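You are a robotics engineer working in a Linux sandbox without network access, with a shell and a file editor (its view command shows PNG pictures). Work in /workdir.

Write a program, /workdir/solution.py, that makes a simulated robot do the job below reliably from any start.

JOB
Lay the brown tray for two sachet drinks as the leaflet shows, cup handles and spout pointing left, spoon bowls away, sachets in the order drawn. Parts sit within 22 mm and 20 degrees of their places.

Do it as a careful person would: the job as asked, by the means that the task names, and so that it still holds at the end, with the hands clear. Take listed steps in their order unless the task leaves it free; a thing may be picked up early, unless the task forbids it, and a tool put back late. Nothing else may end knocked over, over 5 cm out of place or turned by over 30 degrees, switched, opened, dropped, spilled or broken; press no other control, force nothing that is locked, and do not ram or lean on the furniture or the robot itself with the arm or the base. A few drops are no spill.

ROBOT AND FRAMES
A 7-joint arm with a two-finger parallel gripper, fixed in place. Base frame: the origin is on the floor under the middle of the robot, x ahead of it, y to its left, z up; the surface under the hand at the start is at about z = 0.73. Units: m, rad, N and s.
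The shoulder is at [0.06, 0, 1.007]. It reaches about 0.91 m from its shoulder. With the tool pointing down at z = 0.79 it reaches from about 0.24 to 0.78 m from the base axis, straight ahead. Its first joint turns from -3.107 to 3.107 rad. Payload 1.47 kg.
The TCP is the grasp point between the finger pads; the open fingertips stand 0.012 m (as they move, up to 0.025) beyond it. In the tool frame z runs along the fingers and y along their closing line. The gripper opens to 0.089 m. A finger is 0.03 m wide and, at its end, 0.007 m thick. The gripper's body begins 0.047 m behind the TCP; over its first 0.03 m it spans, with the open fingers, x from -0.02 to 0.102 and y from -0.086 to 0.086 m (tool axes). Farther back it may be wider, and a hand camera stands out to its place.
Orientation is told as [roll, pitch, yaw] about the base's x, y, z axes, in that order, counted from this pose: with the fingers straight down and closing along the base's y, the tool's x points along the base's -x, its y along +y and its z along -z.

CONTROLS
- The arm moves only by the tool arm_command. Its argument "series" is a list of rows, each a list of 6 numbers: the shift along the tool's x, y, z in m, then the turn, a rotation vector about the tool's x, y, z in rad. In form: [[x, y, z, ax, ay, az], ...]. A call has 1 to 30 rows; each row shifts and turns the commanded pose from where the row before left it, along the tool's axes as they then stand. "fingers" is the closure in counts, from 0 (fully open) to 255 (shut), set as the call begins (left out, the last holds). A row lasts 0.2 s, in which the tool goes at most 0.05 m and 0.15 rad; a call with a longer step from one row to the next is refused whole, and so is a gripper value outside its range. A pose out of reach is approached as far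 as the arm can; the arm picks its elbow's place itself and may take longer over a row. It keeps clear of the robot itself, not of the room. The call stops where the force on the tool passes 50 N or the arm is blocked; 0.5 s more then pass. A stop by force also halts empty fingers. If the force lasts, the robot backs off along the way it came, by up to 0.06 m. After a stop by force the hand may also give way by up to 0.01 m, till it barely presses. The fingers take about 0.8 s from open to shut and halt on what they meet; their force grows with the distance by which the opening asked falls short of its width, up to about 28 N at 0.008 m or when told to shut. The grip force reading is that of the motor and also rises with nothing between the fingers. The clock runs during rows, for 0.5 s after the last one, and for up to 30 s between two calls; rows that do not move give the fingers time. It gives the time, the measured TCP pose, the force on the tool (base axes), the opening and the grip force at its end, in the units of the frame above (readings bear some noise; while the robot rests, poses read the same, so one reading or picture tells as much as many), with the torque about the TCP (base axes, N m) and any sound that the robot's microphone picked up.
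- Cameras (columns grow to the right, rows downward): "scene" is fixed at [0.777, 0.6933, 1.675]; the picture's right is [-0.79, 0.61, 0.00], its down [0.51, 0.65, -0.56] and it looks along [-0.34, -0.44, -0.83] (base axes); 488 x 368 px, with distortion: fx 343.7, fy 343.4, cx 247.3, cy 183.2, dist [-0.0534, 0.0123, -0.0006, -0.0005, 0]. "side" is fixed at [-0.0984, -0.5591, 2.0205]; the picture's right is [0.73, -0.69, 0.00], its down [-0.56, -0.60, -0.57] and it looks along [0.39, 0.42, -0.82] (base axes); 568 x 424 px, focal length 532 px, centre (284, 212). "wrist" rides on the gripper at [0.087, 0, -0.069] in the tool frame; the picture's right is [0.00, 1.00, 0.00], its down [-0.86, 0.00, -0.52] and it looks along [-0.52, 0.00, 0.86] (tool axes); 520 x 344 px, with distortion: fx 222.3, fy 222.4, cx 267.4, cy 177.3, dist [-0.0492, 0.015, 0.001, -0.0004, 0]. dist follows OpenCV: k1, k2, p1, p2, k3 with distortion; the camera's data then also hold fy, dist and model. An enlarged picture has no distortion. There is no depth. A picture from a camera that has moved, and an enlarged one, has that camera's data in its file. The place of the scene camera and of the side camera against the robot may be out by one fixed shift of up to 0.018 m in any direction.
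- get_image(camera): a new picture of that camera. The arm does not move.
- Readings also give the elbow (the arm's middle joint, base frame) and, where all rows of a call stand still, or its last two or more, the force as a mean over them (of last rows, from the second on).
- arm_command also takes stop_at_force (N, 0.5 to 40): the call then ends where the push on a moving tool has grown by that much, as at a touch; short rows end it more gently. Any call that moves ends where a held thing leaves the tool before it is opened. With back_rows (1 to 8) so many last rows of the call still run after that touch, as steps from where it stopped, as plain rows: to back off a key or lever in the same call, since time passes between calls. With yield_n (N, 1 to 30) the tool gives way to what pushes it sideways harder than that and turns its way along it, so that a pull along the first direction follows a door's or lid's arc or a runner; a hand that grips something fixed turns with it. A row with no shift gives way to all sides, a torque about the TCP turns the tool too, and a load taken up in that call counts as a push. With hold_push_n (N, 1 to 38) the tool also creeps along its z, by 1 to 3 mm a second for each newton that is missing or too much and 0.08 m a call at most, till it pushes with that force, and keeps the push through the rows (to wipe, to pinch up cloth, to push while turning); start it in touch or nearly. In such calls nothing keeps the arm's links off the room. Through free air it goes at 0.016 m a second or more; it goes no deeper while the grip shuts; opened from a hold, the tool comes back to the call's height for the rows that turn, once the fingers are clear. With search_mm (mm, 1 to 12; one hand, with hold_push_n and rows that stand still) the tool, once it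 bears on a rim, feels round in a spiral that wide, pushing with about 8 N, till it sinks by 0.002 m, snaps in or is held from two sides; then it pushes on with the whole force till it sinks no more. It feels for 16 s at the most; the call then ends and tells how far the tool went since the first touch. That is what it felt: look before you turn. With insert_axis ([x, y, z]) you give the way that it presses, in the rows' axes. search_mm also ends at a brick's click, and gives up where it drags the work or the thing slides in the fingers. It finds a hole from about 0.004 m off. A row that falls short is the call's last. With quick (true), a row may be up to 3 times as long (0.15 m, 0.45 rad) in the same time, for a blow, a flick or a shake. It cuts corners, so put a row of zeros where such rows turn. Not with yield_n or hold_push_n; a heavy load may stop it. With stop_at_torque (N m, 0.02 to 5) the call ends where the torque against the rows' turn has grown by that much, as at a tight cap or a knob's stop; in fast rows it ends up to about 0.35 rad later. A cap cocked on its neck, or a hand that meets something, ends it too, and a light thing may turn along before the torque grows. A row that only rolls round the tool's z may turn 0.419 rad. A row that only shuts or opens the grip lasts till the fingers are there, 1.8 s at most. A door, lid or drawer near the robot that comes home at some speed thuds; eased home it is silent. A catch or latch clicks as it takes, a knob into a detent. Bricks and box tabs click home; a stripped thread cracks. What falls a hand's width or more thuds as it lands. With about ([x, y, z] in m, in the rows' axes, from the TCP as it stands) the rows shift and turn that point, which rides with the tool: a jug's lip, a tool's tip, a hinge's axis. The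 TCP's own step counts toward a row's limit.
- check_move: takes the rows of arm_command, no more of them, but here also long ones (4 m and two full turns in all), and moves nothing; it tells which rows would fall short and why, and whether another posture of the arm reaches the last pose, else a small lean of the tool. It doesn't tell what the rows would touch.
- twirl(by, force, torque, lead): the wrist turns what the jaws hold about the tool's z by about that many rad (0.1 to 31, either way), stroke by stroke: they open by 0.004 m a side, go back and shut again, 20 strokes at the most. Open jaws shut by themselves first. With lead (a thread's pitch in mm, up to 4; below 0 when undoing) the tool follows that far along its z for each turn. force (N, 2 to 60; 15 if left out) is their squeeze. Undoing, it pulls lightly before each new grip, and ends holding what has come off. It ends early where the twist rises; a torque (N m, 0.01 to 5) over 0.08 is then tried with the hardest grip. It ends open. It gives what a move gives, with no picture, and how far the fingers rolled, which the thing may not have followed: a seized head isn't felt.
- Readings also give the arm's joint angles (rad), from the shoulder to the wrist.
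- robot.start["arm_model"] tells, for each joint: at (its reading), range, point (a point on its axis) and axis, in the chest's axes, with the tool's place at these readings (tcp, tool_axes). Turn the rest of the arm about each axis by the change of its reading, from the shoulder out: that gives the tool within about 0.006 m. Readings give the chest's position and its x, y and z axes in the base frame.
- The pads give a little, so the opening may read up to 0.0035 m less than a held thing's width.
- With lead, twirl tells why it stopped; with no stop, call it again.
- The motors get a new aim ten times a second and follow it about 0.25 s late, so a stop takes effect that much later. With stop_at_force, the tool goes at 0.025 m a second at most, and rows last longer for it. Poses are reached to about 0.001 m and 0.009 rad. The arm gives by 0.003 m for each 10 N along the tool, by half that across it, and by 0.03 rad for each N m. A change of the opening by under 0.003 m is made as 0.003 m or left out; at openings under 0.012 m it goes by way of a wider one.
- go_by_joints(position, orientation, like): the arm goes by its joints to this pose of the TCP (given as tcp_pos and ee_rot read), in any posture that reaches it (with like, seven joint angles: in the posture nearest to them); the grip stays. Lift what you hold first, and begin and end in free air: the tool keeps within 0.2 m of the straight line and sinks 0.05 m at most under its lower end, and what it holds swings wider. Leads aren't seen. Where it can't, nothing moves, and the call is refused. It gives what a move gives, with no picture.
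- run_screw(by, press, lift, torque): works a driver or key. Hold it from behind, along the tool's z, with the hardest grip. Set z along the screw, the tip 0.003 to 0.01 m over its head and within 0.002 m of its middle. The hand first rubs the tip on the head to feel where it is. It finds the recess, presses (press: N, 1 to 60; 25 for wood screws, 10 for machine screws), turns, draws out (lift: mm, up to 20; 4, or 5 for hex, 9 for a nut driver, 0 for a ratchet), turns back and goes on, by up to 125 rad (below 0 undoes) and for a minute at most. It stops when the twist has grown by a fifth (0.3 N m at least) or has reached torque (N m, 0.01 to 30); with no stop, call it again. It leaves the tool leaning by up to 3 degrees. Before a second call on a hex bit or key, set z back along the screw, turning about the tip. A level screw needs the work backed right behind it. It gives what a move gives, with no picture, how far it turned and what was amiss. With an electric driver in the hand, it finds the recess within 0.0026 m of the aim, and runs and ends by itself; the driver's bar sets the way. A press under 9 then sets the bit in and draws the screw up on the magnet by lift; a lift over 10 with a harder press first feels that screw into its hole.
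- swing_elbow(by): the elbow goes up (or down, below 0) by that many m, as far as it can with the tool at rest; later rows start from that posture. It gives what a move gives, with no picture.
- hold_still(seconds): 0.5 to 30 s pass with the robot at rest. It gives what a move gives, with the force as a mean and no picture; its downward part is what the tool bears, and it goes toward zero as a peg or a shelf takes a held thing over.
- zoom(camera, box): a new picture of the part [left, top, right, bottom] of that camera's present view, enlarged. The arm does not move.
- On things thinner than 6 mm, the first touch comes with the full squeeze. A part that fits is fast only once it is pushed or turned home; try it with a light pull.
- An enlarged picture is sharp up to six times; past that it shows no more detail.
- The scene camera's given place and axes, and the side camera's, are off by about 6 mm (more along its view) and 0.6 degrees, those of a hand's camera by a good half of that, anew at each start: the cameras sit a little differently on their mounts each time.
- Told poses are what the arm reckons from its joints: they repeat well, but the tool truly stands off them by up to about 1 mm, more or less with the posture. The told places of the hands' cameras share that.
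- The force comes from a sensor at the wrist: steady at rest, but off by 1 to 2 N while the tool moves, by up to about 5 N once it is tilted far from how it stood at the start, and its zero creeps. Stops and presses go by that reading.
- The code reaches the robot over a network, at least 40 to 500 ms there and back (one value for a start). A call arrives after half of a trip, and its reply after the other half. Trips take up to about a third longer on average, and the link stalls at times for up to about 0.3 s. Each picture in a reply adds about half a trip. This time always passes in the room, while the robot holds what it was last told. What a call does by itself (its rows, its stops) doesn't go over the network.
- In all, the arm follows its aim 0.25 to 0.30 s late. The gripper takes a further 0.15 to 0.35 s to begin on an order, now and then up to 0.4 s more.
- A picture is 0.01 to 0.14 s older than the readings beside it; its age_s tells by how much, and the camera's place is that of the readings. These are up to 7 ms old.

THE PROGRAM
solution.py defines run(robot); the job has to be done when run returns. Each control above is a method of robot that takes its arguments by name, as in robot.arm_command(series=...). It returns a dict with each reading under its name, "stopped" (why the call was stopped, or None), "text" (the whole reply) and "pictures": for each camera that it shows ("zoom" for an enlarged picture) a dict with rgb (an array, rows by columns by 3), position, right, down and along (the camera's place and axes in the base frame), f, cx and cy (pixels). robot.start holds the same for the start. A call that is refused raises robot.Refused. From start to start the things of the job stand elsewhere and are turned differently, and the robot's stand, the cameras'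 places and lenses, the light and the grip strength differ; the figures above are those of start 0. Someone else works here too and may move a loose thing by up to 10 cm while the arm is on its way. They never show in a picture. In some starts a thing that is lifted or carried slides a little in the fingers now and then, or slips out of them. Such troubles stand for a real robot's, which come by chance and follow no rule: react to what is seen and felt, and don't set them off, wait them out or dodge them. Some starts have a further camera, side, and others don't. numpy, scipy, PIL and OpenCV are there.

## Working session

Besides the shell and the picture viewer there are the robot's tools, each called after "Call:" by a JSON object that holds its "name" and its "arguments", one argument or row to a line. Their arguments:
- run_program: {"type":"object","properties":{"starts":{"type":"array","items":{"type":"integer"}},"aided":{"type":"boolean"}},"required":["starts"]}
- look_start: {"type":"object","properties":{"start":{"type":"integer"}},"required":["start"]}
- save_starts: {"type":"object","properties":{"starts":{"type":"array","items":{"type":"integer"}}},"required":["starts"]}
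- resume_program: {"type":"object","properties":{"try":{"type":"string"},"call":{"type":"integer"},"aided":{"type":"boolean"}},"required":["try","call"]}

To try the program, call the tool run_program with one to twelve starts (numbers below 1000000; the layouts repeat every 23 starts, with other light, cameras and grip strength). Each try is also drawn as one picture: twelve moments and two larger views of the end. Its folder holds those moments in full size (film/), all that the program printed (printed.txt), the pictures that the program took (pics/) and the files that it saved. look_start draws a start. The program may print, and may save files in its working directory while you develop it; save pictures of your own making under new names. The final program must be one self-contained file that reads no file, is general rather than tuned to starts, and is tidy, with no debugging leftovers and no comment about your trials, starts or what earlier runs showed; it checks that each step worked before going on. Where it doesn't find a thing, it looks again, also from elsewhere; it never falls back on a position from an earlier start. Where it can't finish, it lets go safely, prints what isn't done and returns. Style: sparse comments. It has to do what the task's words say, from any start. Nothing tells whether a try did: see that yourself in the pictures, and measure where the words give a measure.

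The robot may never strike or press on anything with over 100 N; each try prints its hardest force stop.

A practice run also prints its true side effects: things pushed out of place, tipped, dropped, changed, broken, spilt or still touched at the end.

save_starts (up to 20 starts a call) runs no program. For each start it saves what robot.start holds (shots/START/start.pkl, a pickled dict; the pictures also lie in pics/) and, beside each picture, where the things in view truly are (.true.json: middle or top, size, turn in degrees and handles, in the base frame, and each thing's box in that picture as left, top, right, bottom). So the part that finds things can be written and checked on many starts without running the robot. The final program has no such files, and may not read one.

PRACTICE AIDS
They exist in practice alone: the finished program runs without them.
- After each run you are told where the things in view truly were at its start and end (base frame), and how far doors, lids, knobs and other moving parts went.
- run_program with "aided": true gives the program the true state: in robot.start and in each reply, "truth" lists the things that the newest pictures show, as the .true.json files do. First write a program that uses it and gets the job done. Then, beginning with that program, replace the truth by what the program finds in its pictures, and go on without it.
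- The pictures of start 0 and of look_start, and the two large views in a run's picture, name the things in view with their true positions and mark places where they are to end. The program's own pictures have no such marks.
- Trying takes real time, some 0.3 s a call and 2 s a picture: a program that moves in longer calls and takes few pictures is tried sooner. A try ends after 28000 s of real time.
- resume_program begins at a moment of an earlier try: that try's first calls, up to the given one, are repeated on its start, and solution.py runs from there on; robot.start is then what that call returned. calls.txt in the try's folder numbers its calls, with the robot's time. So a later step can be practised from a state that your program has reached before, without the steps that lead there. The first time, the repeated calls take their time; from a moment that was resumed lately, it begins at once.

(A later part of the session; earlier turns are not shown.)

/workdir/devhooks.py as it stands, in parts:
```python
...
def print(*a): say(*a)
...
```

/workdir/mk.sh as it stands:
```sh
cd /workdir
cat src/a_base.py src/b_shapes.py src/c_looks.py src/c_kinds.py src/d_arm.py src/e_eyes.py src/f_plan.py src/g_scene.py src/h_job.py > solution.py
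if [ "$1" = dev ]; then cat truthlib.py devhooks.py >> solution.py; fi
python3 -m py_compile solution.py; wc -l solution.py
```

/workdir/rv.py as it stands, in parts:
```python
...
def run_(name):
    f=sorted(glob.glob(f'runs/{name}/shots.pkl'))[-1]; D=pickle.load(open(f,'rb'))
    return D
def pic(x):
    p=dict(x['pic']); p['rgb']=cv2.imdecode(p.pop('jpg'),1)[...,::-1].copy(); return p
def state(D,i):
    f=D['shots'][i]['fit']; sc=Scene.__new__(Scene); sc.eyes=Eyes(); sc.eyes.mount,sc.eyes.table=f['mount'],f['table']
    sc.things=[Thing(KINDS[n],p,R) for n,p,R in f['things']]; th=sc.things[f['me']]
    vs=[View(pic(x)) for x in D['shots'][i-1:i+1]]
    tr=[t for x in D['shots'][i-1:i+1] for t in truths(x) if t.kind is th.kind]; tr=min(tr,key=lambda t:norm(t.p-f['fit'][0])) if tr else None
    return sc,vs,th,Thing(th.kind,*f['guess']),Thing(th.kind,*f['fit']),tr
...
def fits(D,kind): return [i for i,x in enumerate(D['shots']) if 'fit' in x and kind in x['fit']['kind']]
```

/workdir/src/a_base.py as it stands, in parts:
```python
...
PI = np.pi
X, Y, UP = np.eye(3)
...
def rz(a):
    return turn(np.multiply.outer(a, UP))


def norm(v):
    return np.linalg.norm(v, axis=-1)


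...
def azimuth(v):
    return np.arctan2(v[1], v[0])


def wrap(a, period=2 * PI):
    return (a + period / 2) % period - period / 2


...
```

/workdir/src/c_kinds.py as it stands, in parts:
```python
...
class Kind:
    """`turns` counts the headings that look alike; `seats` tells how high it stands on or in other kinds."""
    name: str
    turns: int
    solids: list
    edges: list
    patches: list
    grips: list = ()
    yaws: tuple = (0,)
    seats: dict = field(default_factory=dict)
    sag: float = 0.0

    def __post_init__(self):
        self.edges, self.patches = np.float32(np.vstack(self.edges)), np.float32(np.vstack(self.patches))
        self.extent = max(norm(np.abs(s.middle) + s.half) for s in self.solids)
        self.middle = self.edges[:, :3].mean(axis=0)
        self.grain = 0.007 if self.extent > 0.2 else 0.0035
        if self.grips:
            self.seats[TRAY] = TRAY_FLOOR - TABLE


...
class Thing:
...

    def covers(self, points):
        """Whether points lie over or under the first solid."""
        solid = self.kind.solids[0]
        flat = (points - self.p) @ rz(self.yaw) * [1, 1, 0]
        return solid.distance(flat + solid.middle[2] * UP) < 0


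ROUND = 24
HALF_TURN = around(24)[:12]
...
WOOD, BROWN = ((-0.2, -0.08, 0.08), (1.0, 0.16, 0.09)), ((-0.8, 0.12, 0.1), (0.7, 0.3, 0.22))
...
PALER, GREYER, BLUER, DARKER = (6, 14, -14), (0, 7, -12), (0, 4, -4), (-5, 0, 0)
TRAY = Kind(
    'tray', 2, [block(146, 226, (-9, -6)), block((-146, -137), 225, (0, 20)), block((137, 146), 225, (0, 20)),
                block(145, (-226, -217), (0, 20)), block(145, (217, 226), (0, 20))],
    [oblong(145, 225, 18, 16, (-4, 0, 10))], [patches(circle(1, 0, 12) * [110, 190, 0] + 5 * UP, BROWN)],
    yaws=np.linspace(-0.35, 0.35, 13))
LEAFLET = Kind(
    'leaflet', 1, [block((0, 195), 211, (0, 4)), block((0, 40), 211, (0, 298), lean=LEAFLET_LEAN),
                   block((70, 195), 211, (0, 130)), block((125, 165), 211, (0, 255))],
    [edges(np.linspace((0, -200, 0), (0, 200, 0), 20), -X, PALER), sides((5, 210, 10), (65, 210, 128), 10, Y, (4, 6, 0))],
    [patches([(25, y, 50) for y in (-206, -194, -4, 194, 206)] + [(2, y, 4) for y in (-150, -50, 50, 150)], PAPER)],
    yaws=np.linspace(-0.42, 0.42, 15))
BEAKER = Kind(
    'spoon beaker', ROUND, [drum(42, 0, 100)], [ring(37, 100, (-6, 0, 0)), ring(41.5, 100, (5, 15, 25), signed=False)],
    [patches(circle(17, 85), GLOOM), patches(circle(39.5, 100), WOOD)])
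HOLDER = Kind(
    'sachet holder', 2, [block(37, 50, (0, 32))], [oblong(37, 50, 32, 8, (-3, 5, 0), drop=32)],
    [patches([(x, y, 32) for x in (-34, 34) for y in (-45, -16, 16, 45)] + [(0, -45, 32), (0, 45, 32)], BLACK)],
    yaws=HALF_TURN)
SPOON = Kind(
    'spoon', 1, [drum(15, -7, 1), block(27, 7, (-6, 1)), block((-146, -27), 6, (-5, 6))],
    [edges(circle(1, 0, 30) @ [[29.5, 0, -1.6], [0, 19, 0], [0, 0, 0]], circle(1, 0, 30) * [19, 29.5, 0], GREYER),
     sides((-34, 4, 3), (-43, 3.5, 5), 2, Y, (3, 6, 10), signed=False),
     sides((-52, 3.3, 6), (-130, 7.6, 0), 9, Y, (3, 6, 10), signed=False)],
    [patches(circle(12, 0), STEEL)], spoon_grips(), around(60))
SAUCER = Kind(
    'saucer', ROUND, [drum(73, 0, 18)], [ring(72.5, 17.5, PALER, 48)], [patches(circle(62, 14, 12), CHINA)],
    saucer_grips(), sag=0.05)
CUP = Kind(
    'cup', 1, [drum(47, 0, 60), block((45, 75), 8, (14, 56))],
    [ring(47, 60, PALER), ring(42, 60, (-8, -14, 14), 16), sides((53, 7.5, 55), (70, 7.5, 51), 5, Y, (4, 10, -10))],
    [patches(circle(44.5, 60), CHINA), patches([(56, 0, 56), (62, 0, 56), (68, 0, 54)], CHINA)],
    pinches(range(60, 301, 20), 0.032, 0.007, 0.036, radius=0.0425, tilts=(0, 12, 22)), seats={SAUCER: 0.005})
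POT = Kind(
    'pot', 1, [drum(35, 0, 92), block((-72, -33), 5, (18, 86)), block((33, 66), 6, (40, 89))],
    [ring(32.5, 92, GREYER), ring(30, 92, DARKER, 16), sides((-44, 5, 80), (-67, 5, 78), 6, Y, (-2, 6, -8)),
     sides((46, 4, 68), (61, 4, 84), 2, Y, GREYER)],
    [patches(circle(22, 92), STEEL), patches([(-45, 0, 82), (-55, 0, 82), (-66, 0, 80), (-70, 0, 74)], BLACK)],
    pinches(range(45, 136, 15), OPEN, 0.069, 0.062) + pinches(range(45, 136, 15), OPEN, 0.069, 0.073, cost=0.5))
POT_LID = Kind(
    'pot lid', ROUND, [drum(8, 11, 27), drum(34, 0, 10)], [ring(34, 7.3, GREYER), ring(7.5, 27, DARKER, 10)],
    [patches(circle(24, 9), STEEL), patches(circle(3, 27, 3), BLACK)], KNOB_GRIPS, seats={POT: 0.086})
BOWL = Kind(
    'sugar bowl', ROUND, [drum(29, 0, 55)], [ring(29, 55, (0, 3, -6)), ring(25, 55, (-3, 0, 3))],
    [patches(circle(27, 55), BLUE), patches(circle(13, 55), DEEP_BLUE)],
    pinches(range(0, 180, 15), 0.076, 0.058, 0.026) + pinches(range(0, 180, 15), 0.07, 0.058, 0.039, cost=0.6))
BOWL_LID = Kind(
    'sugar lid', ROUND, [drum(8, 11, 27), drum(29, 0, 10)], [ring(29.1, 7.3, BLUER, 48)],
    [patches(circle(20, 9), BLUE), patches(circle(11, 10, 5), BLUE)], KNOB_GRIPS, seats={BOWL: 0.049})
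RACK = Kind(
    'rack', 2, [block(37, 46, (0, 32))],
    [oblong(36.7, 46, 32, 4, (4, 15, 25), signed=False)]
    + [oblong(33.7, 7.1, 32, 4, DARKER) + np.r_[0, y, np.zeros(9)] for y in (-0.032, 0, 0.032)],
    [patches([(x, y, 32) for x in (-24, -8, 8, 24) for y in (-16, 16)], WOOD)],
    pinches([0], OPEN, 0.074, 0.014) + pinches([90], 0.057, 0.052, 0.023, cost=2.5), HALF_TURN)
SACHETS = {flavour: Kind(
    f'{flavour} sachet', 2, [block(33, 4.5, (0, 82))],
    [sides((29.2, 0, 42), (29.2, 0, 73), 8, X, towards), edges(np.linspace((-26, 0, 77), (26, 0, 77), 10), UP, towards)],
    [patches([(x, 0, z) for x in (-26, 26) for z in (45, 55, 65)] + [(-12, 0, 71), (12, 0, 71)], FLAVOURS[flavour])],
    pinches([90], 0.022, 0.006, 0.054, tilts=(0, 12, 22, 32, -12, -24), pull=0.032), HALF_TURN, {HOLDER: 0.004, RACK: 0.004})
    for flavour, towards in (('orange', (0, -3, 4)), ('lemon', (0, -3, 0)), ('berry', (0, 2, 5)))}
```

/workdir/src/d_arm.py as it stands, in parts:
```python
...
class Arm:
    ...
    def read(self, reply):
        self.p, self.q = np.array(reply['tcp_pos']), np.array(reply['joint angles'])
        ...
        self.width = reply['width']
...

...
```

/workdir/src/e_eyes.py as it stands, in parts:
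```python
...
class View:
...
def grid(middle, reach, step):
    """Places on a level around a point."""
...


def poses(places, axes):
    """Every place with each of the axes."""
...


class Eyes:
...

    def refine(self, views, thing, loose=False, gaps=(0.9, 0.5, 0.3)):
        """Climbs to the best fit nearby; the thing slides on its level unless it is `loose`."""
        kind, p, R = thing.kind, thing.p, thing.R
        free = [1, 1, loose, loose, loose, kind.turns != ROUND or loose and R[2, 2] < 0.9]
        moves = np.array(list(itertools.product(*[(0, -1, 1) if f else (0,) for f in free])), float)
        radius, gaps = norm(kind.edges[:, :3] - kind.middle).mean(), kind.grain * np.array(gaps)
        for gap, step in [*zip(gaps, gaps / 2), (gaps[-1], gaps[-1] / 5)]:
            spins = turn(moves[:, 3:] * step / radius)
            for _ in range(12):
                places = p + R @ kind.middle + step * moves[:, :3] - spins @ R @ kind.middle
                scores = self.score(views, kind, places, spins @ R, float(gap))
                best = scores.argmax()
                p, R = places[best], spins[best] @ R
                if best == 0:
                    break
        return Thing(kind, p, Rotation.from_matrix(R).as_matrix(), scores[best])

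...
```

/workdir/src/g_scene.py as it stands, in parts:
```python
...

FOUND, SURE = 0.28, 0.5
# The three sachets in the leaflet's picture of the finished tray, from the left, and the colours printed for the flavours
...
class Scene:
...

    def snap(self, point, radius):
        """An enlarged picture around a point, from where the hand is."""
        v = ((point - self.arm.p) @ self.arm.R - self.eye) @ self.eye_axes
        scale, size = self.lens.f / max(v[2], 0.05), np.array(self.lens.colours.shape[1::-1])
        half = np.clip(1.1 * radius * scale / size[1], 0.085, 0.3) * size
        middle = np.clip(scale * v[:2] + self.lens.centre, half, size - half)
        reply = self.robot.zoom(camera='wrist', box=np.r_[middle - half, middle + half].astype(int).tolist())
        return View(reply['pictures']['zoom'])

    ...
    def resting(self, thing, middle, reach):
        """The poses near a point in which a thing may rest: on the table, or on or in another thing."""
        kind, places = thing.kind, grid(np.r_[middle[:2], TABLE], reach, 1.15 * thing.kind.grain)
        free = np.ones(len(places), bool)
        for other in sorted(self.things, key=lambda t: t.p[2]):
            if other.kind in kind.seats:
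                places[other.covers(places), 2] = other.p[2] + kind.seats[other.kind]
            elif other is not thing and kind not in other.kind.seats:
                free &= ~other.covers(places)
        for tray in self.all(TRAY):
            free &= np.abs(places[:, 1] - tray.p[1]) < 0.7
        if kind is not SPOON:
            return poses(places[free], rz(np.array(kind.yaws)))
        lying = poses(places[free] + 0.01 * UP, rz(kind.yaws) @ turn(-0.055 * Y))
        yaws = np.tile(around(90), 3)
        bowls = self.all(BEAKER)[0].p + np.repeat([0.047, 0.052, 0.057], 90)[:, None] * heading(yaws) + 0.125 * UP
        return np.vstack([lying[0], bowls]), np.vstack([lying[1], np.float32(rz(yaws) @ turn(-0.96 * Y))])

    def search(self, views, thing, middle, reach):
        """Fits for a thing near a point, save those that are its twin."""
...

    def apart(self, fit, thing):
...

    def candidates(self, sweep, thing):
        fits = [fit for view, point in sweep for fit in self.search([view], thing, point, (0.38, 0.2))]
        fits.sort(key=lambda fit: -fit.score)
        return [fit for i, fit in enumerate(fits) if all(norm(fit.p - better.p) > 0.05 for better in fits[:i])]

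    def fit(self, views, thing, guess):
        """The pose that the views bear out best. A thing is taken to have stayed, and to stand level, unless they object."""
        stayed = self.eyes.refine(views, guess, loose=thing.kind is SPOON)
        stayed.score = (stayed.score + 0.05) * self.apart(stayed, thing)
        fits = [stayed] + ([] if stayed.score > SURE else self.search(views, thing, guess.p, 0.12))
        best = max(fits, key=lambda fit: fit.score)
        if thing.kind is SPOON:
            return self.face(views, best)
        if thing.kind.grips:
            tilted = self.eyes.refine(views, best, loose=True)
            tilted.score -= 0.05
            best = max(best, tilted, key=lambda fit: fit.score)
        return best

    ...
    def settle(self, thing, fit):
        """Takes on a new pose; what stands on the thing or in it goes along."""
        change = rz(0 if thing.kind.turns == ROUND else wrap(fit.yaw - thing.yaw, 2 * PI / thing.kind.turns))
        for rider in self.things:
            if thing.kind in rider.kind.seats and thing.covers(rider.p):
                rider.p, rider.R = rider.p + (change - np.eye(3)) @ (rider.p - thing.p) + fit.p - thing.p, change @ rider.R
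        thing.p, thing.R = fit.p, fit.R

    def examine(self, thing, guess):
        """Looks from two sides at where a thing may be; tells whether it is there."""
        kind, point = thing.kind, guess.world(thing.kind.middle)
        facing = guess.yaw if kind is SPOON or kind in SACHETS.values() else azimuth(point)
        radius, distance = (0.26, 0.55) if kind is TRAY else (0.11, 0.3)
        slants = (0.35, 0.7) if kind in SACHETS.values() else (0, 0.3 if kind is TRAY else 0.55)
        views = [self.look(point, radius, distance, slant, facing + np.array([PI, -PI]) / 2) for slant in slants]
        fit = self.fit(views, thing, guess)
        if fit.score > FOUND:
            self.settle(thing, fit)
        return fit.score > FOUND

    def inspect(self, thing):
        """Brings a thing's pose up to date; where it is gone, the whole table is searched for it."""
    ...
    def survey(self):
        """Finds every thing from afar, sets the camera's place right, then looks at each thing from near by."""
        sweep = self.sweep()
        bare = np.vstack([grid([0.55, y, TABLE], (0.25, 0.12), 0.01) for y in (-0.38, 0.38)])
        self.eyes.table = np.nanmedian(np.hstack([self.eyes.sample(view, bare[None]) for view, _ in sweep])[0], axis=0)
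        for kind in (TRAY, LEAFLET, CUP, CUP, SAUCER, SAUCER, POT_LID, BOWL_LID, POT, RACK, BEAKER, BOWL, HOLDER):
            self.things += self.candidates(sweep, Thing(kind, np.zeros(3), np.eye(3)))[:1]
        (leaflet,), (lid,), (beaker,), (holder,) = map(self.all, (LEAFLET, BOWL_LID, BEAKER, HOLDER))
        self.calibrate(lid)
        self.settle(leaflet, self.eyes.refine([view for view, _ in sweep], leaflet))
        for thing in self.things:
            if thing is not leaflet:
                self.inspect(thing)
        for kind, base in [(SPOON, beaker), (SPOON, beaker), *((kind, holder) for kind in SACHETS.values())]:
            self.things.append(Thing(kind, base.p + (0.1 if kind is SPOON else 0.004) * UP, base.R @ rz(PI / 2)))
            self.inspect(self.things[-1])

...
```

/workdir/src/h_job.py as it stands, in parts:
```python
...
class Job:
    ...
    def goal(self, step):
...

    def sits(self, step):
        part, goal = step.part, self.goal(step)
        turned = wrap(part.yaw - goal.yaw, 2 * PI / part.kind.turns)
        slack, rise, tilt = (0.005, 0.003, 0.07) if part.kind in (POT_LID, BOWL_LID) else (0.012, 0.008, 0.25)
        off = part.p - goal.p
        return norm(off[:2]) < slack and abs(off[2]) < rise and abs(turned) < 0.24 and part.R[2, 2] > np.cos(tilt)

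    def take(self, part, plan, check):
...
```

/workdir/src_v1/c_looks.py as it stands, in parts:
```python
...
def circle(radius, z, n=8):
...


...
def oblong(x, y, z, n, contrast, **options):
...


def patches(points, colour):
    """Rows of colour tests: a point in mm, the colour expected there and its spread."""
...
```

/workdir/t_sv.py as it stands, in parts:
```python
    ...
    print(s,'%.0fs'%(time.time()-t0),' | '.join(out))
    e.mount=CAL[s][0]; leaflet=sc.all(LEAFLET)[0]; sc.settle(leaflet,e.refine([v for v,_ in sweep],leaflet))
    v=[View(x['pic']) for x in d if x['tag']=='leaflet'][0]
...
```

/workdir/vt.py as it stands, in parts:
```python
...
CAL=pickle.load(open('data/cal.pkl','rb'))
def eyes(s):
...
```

```bash
cd /workdir; python3 - <<'E'
def sub(f,a,b,n=1):
    s=open(f).read(); assert a in s,(f,a); open(f,'w').write(s.replace(a,b,n))
sub('src/c_kinds.py',"    sag: float = 0.0\n","    sag: float = 0.0\n    gaps: tuple = (0.0035, 0.0018, 0.001)\n")
sub('src/c_kinds.py',"        self.grain = 0.007 if self.extent > 0.2 else 0.0035\n","")
sub('src/c_kinds.py',"oblong(145, 225, 18, 16, (-4, 0, 10))","oblong(142.5, 222.5, 18, 16, (-1.5, 0, 10))")
sub('src/c_kinds.py',"yaws=np.linspace(-0.35, 0.35, 13))","yaws=np.linspace(-0.35, 0.35, 13), gaps=(0.007, 0.0045))")
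sub('src/c_kinds.py',"yaws=np.linspace(-0.42, 0.42, 15))","yaws=np.linspace(-0.42, 0.42, 15), gaps=(0.007, 0.004, 0.002))")
sub('src/e_eyes.py',"def refine(self, views, thing, loose=False, gaps=(0.9, 0.5, 0.3)):","def refine(self, views, thing, loose=False):")
sub('src/e_eyes.py',"kind.grain * np.array(gaps)","np.array(kind.gaps)")
sub('src/e_eyes.py',"kind.grain","kind.gaps[0]",9)
sub('src/g_scene.py',"thing.kind.grain","thing.kind.gaps[0]")
sub('src/g_scene.py',"base.R @ rz(PI / 2)","base.R")
E
python3 - <<'E'
exec(open('rv.py').read())
for n in ('018_start0','018_start5','018_start102'):
    D=run_(n); o=[]
    for i in fits(D,'tray'):
        sc,vs,th,g,f,tr=state(D,i); f=sc.eyes.refine(vs,g); o.append('%.2f %s'%(f.score,np.round((f.p-tr.p)[:2]*1e3,1)))
    print(n,*o)
    slots=[oblong(33.7, 7.1, 32, 4, DARKER) + np.r_[0, y, np.zeros(9)] for y in (-0.032, 0, 0.032)]
    for i in fits(D,'rack'):
        sc,vs,th,g,f,tr=state(D,i)
        if tr is None or norm(g.p-tr.p)>0.01: continue
        o=[]
        for ed in (RACK.edges,[oblong(36.7, 46, 32, 12, (4, 15, 25), signed=False)]+slots):
            k=Kind('r',2,RACK.solids,[ed] if ed is RACK.edges else ed,[RACK.patches],yaws=HALF_TURN)
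            ff=sc.eyes.search(vs[:1],k,*poses(grid(tr.p,0.1,0.004),rz(HALF_TURN)),count=5)
            o.append('%.2f/%.2f'%(sc.eyes.refine(vs[:1],Thing(k,tr.p,tr.R)).score,max([x.score for x in ff if norm(x.p-tr.p)>0.008]+[0])))
        print('   rack',i,D['shots'][i]['tag'],o)
E
```

```text
018_start0 0.64 [-0.2 -0.7] 0.76 [-0.6  1.4] 0.52 [-1.9 -0.9] 0.52 [-2.2  3.8] 0.40 [-0.9 -2.6] 0.47 [-0.9  0.5] 0.44 [-2.9  3.4] 0.47 [-1.7  2.6] 0.42 [-1.7  1.1]
   rack 33  ['0.67/0.41', '0.63/0.39']
   rack 117 rack ['0.67/0.41', '0.63/0.31']
   rack 120 rack ['0.71/0.43', '0.73/0.51']
   rack 164 orange sachet ['0.71/0.45', '0.73/0.52']
   rack 170 lemon sachet ['0.65/0.45', '0.68/0.51']
   rack 176 berry sachet ['0.48/0.33', '0.53/0.39']
018_start5 0.64 [ 1.9 -1.6] 0.75 [0.9 0.3] 0.61 [0.5 0. ] 0.54 [ 0.1 -0.2] 0.49 [ 0.1 -0.5] 0.36 [-0.7  1.1] 0.50 [0.4 1. ] 0.46 [-0.7  1.3] 0.42 [0.7 2.2] 0.41 [ 1.  -0.8]
   rack 33  ['0.64/0.40', '0.60/0.37']
   rack 113 rack ['0.64/0.39', '0.59/0.37']
   rack 120 rack ['0.69/0.47', '0.71/0.51']
   rack 164 orange sachet ['0.69/0.47', '0.71/0.50']
   rack 170 lemon sachet ['0.62/0.45', '0.64/0.52']
   rack 176 berry sachet ['0.43/0.31', '0.47/0.37']
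   rack 192 berry sachet ['0.32/0.24', '0.34/0.31']
   rack 194 berry sachet ['0.31/0.23', '0.34/0.29']
   rack 212 berry sachet ['0.30/0.23', '0.32/0.30']
018_start102 0.64 [ 0.4 -1.1] 0.76 [-0.1  0.5] 0.53 [-0.4 -2.7] 0.53 [-0.6 -0.9] 0.41 [-0.3  0.4] 0.46 [-2.2  1.8] 0.43 [-2.6  1.5] 0.33 [-0.1 -3. ] 0.38 [-1.6 -0.2]
   rack 33  ['0.67/0.40', '0.63/0.36']
   rack 113 rack ['0.66/0.40', '0.63/0.36']
   rack 116 rack ['0.71/0.45', '0.73/0.48']
   rack 165 orange sachet ['0.72/0.43', '0.74/0.51']
   rack 171 lemon sachet ['0.63/0.37', '0.66/0.50']
   rack 177 berry sachet ['0.43/0.32', '0.46/0.35']
   rack 193 berry sachet ['0.27/0.25', '0.30/0.27']
   rack 195 berry sachet ['0.25/0.24', '0.27/0.27']
```

```bash
cd /workdir; python3 - <<'E'
def sub(f,a,b,n=1):
    s=open(f).read(); assert a in s,(f,a); open(f,'w').write(s.replace(a,b,n))
sub('src/c_kinds.py',"[patches(circle(1, 0, 12) * [110, 190, 0] + 5 * UP, BROWN)]","[patches(1000 * oblong(134, 214, 10, 4, DARKER)[:, :3], BROWN)]")
sub('src/c_kinds.py','''    def covers(self''','''    def offset(self, other):
        """How far it would have to move, and to turn about the vertical, to stand like another."""
        return norm(other.p - self.p), wrap(other.yaw - self.yaw, 2 * PI / self.kind.turns) * (self.kind.turns != ROUND)

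    def near(self, other, distance, angle):
        shift, twist = self.offset(other)
        return shift < distance and abs(twist) < angle

    def covers(self''')
f='src/g_scene.py'
sub(f,'''        stayed = self.eyes.refine(views, guess, loose=thing.kind is SPOON)
        stayed.score = (stayed.score + 0.05) * self.apart(stayed, thing)
        fits = [stayed] + ([] if stayed.score > SURE else self.search(views, thing, guess.p, 0.12))
        best''','''        fits = [self.eyes.refine(views, guess, loose=thing.kind is SPOON)]
        fits[0].score *= self.apart(fits[0], thing)
        if thing.kind is not SPOON or fits[0].score < SURE:
            fits += self.search(views, thing, guess.p, 0.12)
        for fit in fits:
            fit.score += 0.05 * fit.near(guess, 0.012, 0.3)
        best''')
sub(f,"FOUND, SURE = 0.28, 0.5","FOUND, SURE = 0.28, 0.45")
sub(f,'''        change = rz(0 if thing.kind.turns == ROUND else wrap(fit.yaw - thing.yaw, 2 * PI / thing.kind.turns))
        for rider in self.things:
            if thing.kind in rider.kind.seats and thing.covers(rider.p):
                rider.p, rider.R = rider.p + (change - np.eye(3)) @ (rider.p - thing.p) + fit.p - thing.p, change @ rider.R
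''','''        change = rz(thing.offset(fit)[1])
        for rider in self.riders(thing):
            rider.p, rider.R = fit.p + change @ (rider.p - thing.p), change @ rider.R
''')
sub(f,'''    def snap(self''','''    def riders(self, base):
        return [t for t in self.things if base.kind in t.kind.seats and base.covers(t.p)]

    def snap(self''')
sub(f,"facing = guess.yaw if kind is SPOON or kind in SACHETS.values() else azimuth(point)","facing = azimuth(point) if len(kind.yaws) == 1 else guess.yaw + PI / 2 * (kind in (RACK, HOLDER))")
sub(f,'''        if fit.score > FOUND:
            self.settle(thing, fit)
        return fit.score > FOUND
''','''        found = fit.score > FOUND * 0.88 ** min(3, len(self.riders(thing)))
        if found and not (kind is TRAY and fit.near(thing, 0.005, 0.02)):
            self.settle(thing, fit)
        return found
''')
sub(f,'''        self.settle(leaflet, self.eyes.refine([view for view, _ in sweep], leaflet))
        for thing in self.things:
            if thing is not leaflet:
                self.inspect(thing)
''','''        for thing in self.things[:2]:
            self.settle(thing, self.eyes.refine([view for view, _ in sweep], thing))
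        for thing in self.things[2:]:
            self.inspect(thing)
''')
sub(f,"(leaflet,), (lid,), (beaker,), (holder,) = map(self.all, (LEAFLET, BOWL_LID, BEAKER, HOLDER))","(lid,), (beaker,), (holder,) = map(self.all, (BOWL_LID, BEAKER, HOLDER))")
f='src/h_job.py'
sub(f,'''        turned = wrap(part.yaw - goal.yaw, 2 * PI / part.kind.turns)
        slack, rise, tilt = (0.005, 0.003, 0.07) if part.kind in (POT_LID, BOWL_LID) else (0.012, 0.008, 0.25)
        off = part.p - goal.p
        return norm(off[:2]) < slack and abs(off[2]) < rise and abs(turned) < 0.24 and part.R[2, 2] > np.cos(tilt)
''','''        slack, rise, tilt = (0.005, 0.003, 0.07) if part.kind in (POT_LID, BOWL_LID) else (0.014, 0.008, 0.25)
        return part.near(goal, slack, 0.24) and part.p[2] - goal.p[2] < rise and part.R[2, 2] > np.cos(tilt)
''')
E
python3 - <<'E'
exec(open('rv.py').read())
for n in ('018_start0','018_start5','018_start102'):
    D=run_(n); o=[]
    for i in fits(D,'tray'):
        sc,vs,th,g,f,tr=state(D,i); f=sc.fit(vs,th,g); o.append('%.2f %s'%(f.score,np.round((f.p-tr.p)[:2]*1e3,1)))
    sc,vs,th,g,f,tr=state(D,17); f=sc.eyes.refine([View(pic(x)) for x in D['shots'][:5]],g)
    print(n,*o,'sweep',f.score,(f.p-tr.p)*1e3,np.degrees(f.yaw))
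E
OMP_NUM_THREADS=1 python3 t_sv.py 103 110 | cut -c1-100; sh mk.sh dev
```

```text
018_start0 0.63 [ 0.7 -0.7] 0.77 [0.6 2.1] 0.58 [0.7 0.8] 0.66 [-1.5  2.8] 0.44 [ 0.3 -1.6] 0.69 [0.3 2. ] 0.55 [-1.1  2.5] 0.67 [-0.1  2.1] 0.62 [0.5 2. ] sweep 0.6574422927793634 [-0.62  1.02  0.  ] 0.30717387706960836
018_start5 0.61 [ 1.9 -1.3] 0.79 [1.7 1.1] 0.73 [1.4 0.9] 0.72 [1.4 1. ] 0.68 [1.4 0.4] 0.55 [ 1.  -0.8] 0.71 [1.5 1.6] 0.73 [1.  1.1] 0.67 [1.5 2. ] 0.50 [1.5 0.3] sweep 0.6463556669276243 [0.57 2.23 0.  ] 0.24820568650871086
018_start102 0.61 [ 1.2 -1.2] 0.75 [0.8 1.7] 0.59 [ 0.4 -1. ] 0.71 [0.5 0.8] 0.56 [ 0.  -0.5] 0.55 [-0.2  2.5] 0.56 [-0.9  2.4] 0.48 [ 0.8 -1.4] 0.52 [0.1 0.9] sweep 0.6234968472022304 [0.45 2.43 0.  ] -0.057697733448650965
103 22s tray 0.34/0.27 6 | leat 0.40/0.31 5 | cupp 0.66/0.64 5 | cupp 0.64/0.13 4 | saur 0.64/0.58 4
    [0.05 0.98 1.17 0.4  0.58 1.21] [ 1.81 -2.    3.57] holder 0.31
110 19s tray 0.34/0.24 3 | leat 0.36/0.34 2 | cupp 0.69/0.65 1 | cupp 0.65/0.15 2 | saur 0.68/0.65 2
    [0.05 1.03 1.17 0.41 0.58 1.24] [1.36 0.   2.67] holder 0.33
1140 solution.py
```

```bash
cd /workdir; python3 - <<'E'
def sub(f,a,b,n=1):
    s=open(f).read(); assert a in s,(f,a); open(f,'w').write(s.replace(a,b,n))
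f='src/g_scene.py'
sub(f,'''        fits.sort(key=lambda fit: -fit.score)
''','''        if thing.kind in (TRAY, LEAFLET):
            fits = [self.eyes.refine([view for view, _ in sweep], fit) for fit in fits]
        fits.sort(key=lambda fit: -fit.score)
''')
s=open('t_sv.py').read().replace("(TRAY, LEAFLET, CUP, CUP, SAUCER, SAUCER, POT_LID, BOWL_LID, POT, RACK, BEAKER, BOWL, HOLDER)","(TRAY, LEAFLET)")
s=s[:s.index("    e.mount=CAL")]
open('t_sv2.py','w').write(s)
E
OMP_NUM_THREADS=1 python3 t_sv2.py 100 101 103 104 106 108 109 110 113; sh mk.sh dev
```

```text
100 5s tray 0.63/0.27 4 | leat 0.62/0.25 2
101 4s tray 0.62/0.32 8 | leat 0.67/0.26 7
103 3s tray 0.66/0.20 4 | leat 0.71/0.20 5
104 3s tray 0.65/0.28 2 | leat 0.66/0.20 3
106 5s tray 0.68/0.19 2 | leat 0.64/0.19 4
108 4s tray 0.62/0.21 2 | leat 0.59/0.29 2
109 4s tray 0.50/0.25 9 | leat 0.67/0.23 1
110 4s tray 0.49/0.23 4 | leat 0.71/0.31 2
113 5s tray 0.53/0.15 6 | leat 0.38/0.11 5
1142 solution.py
```

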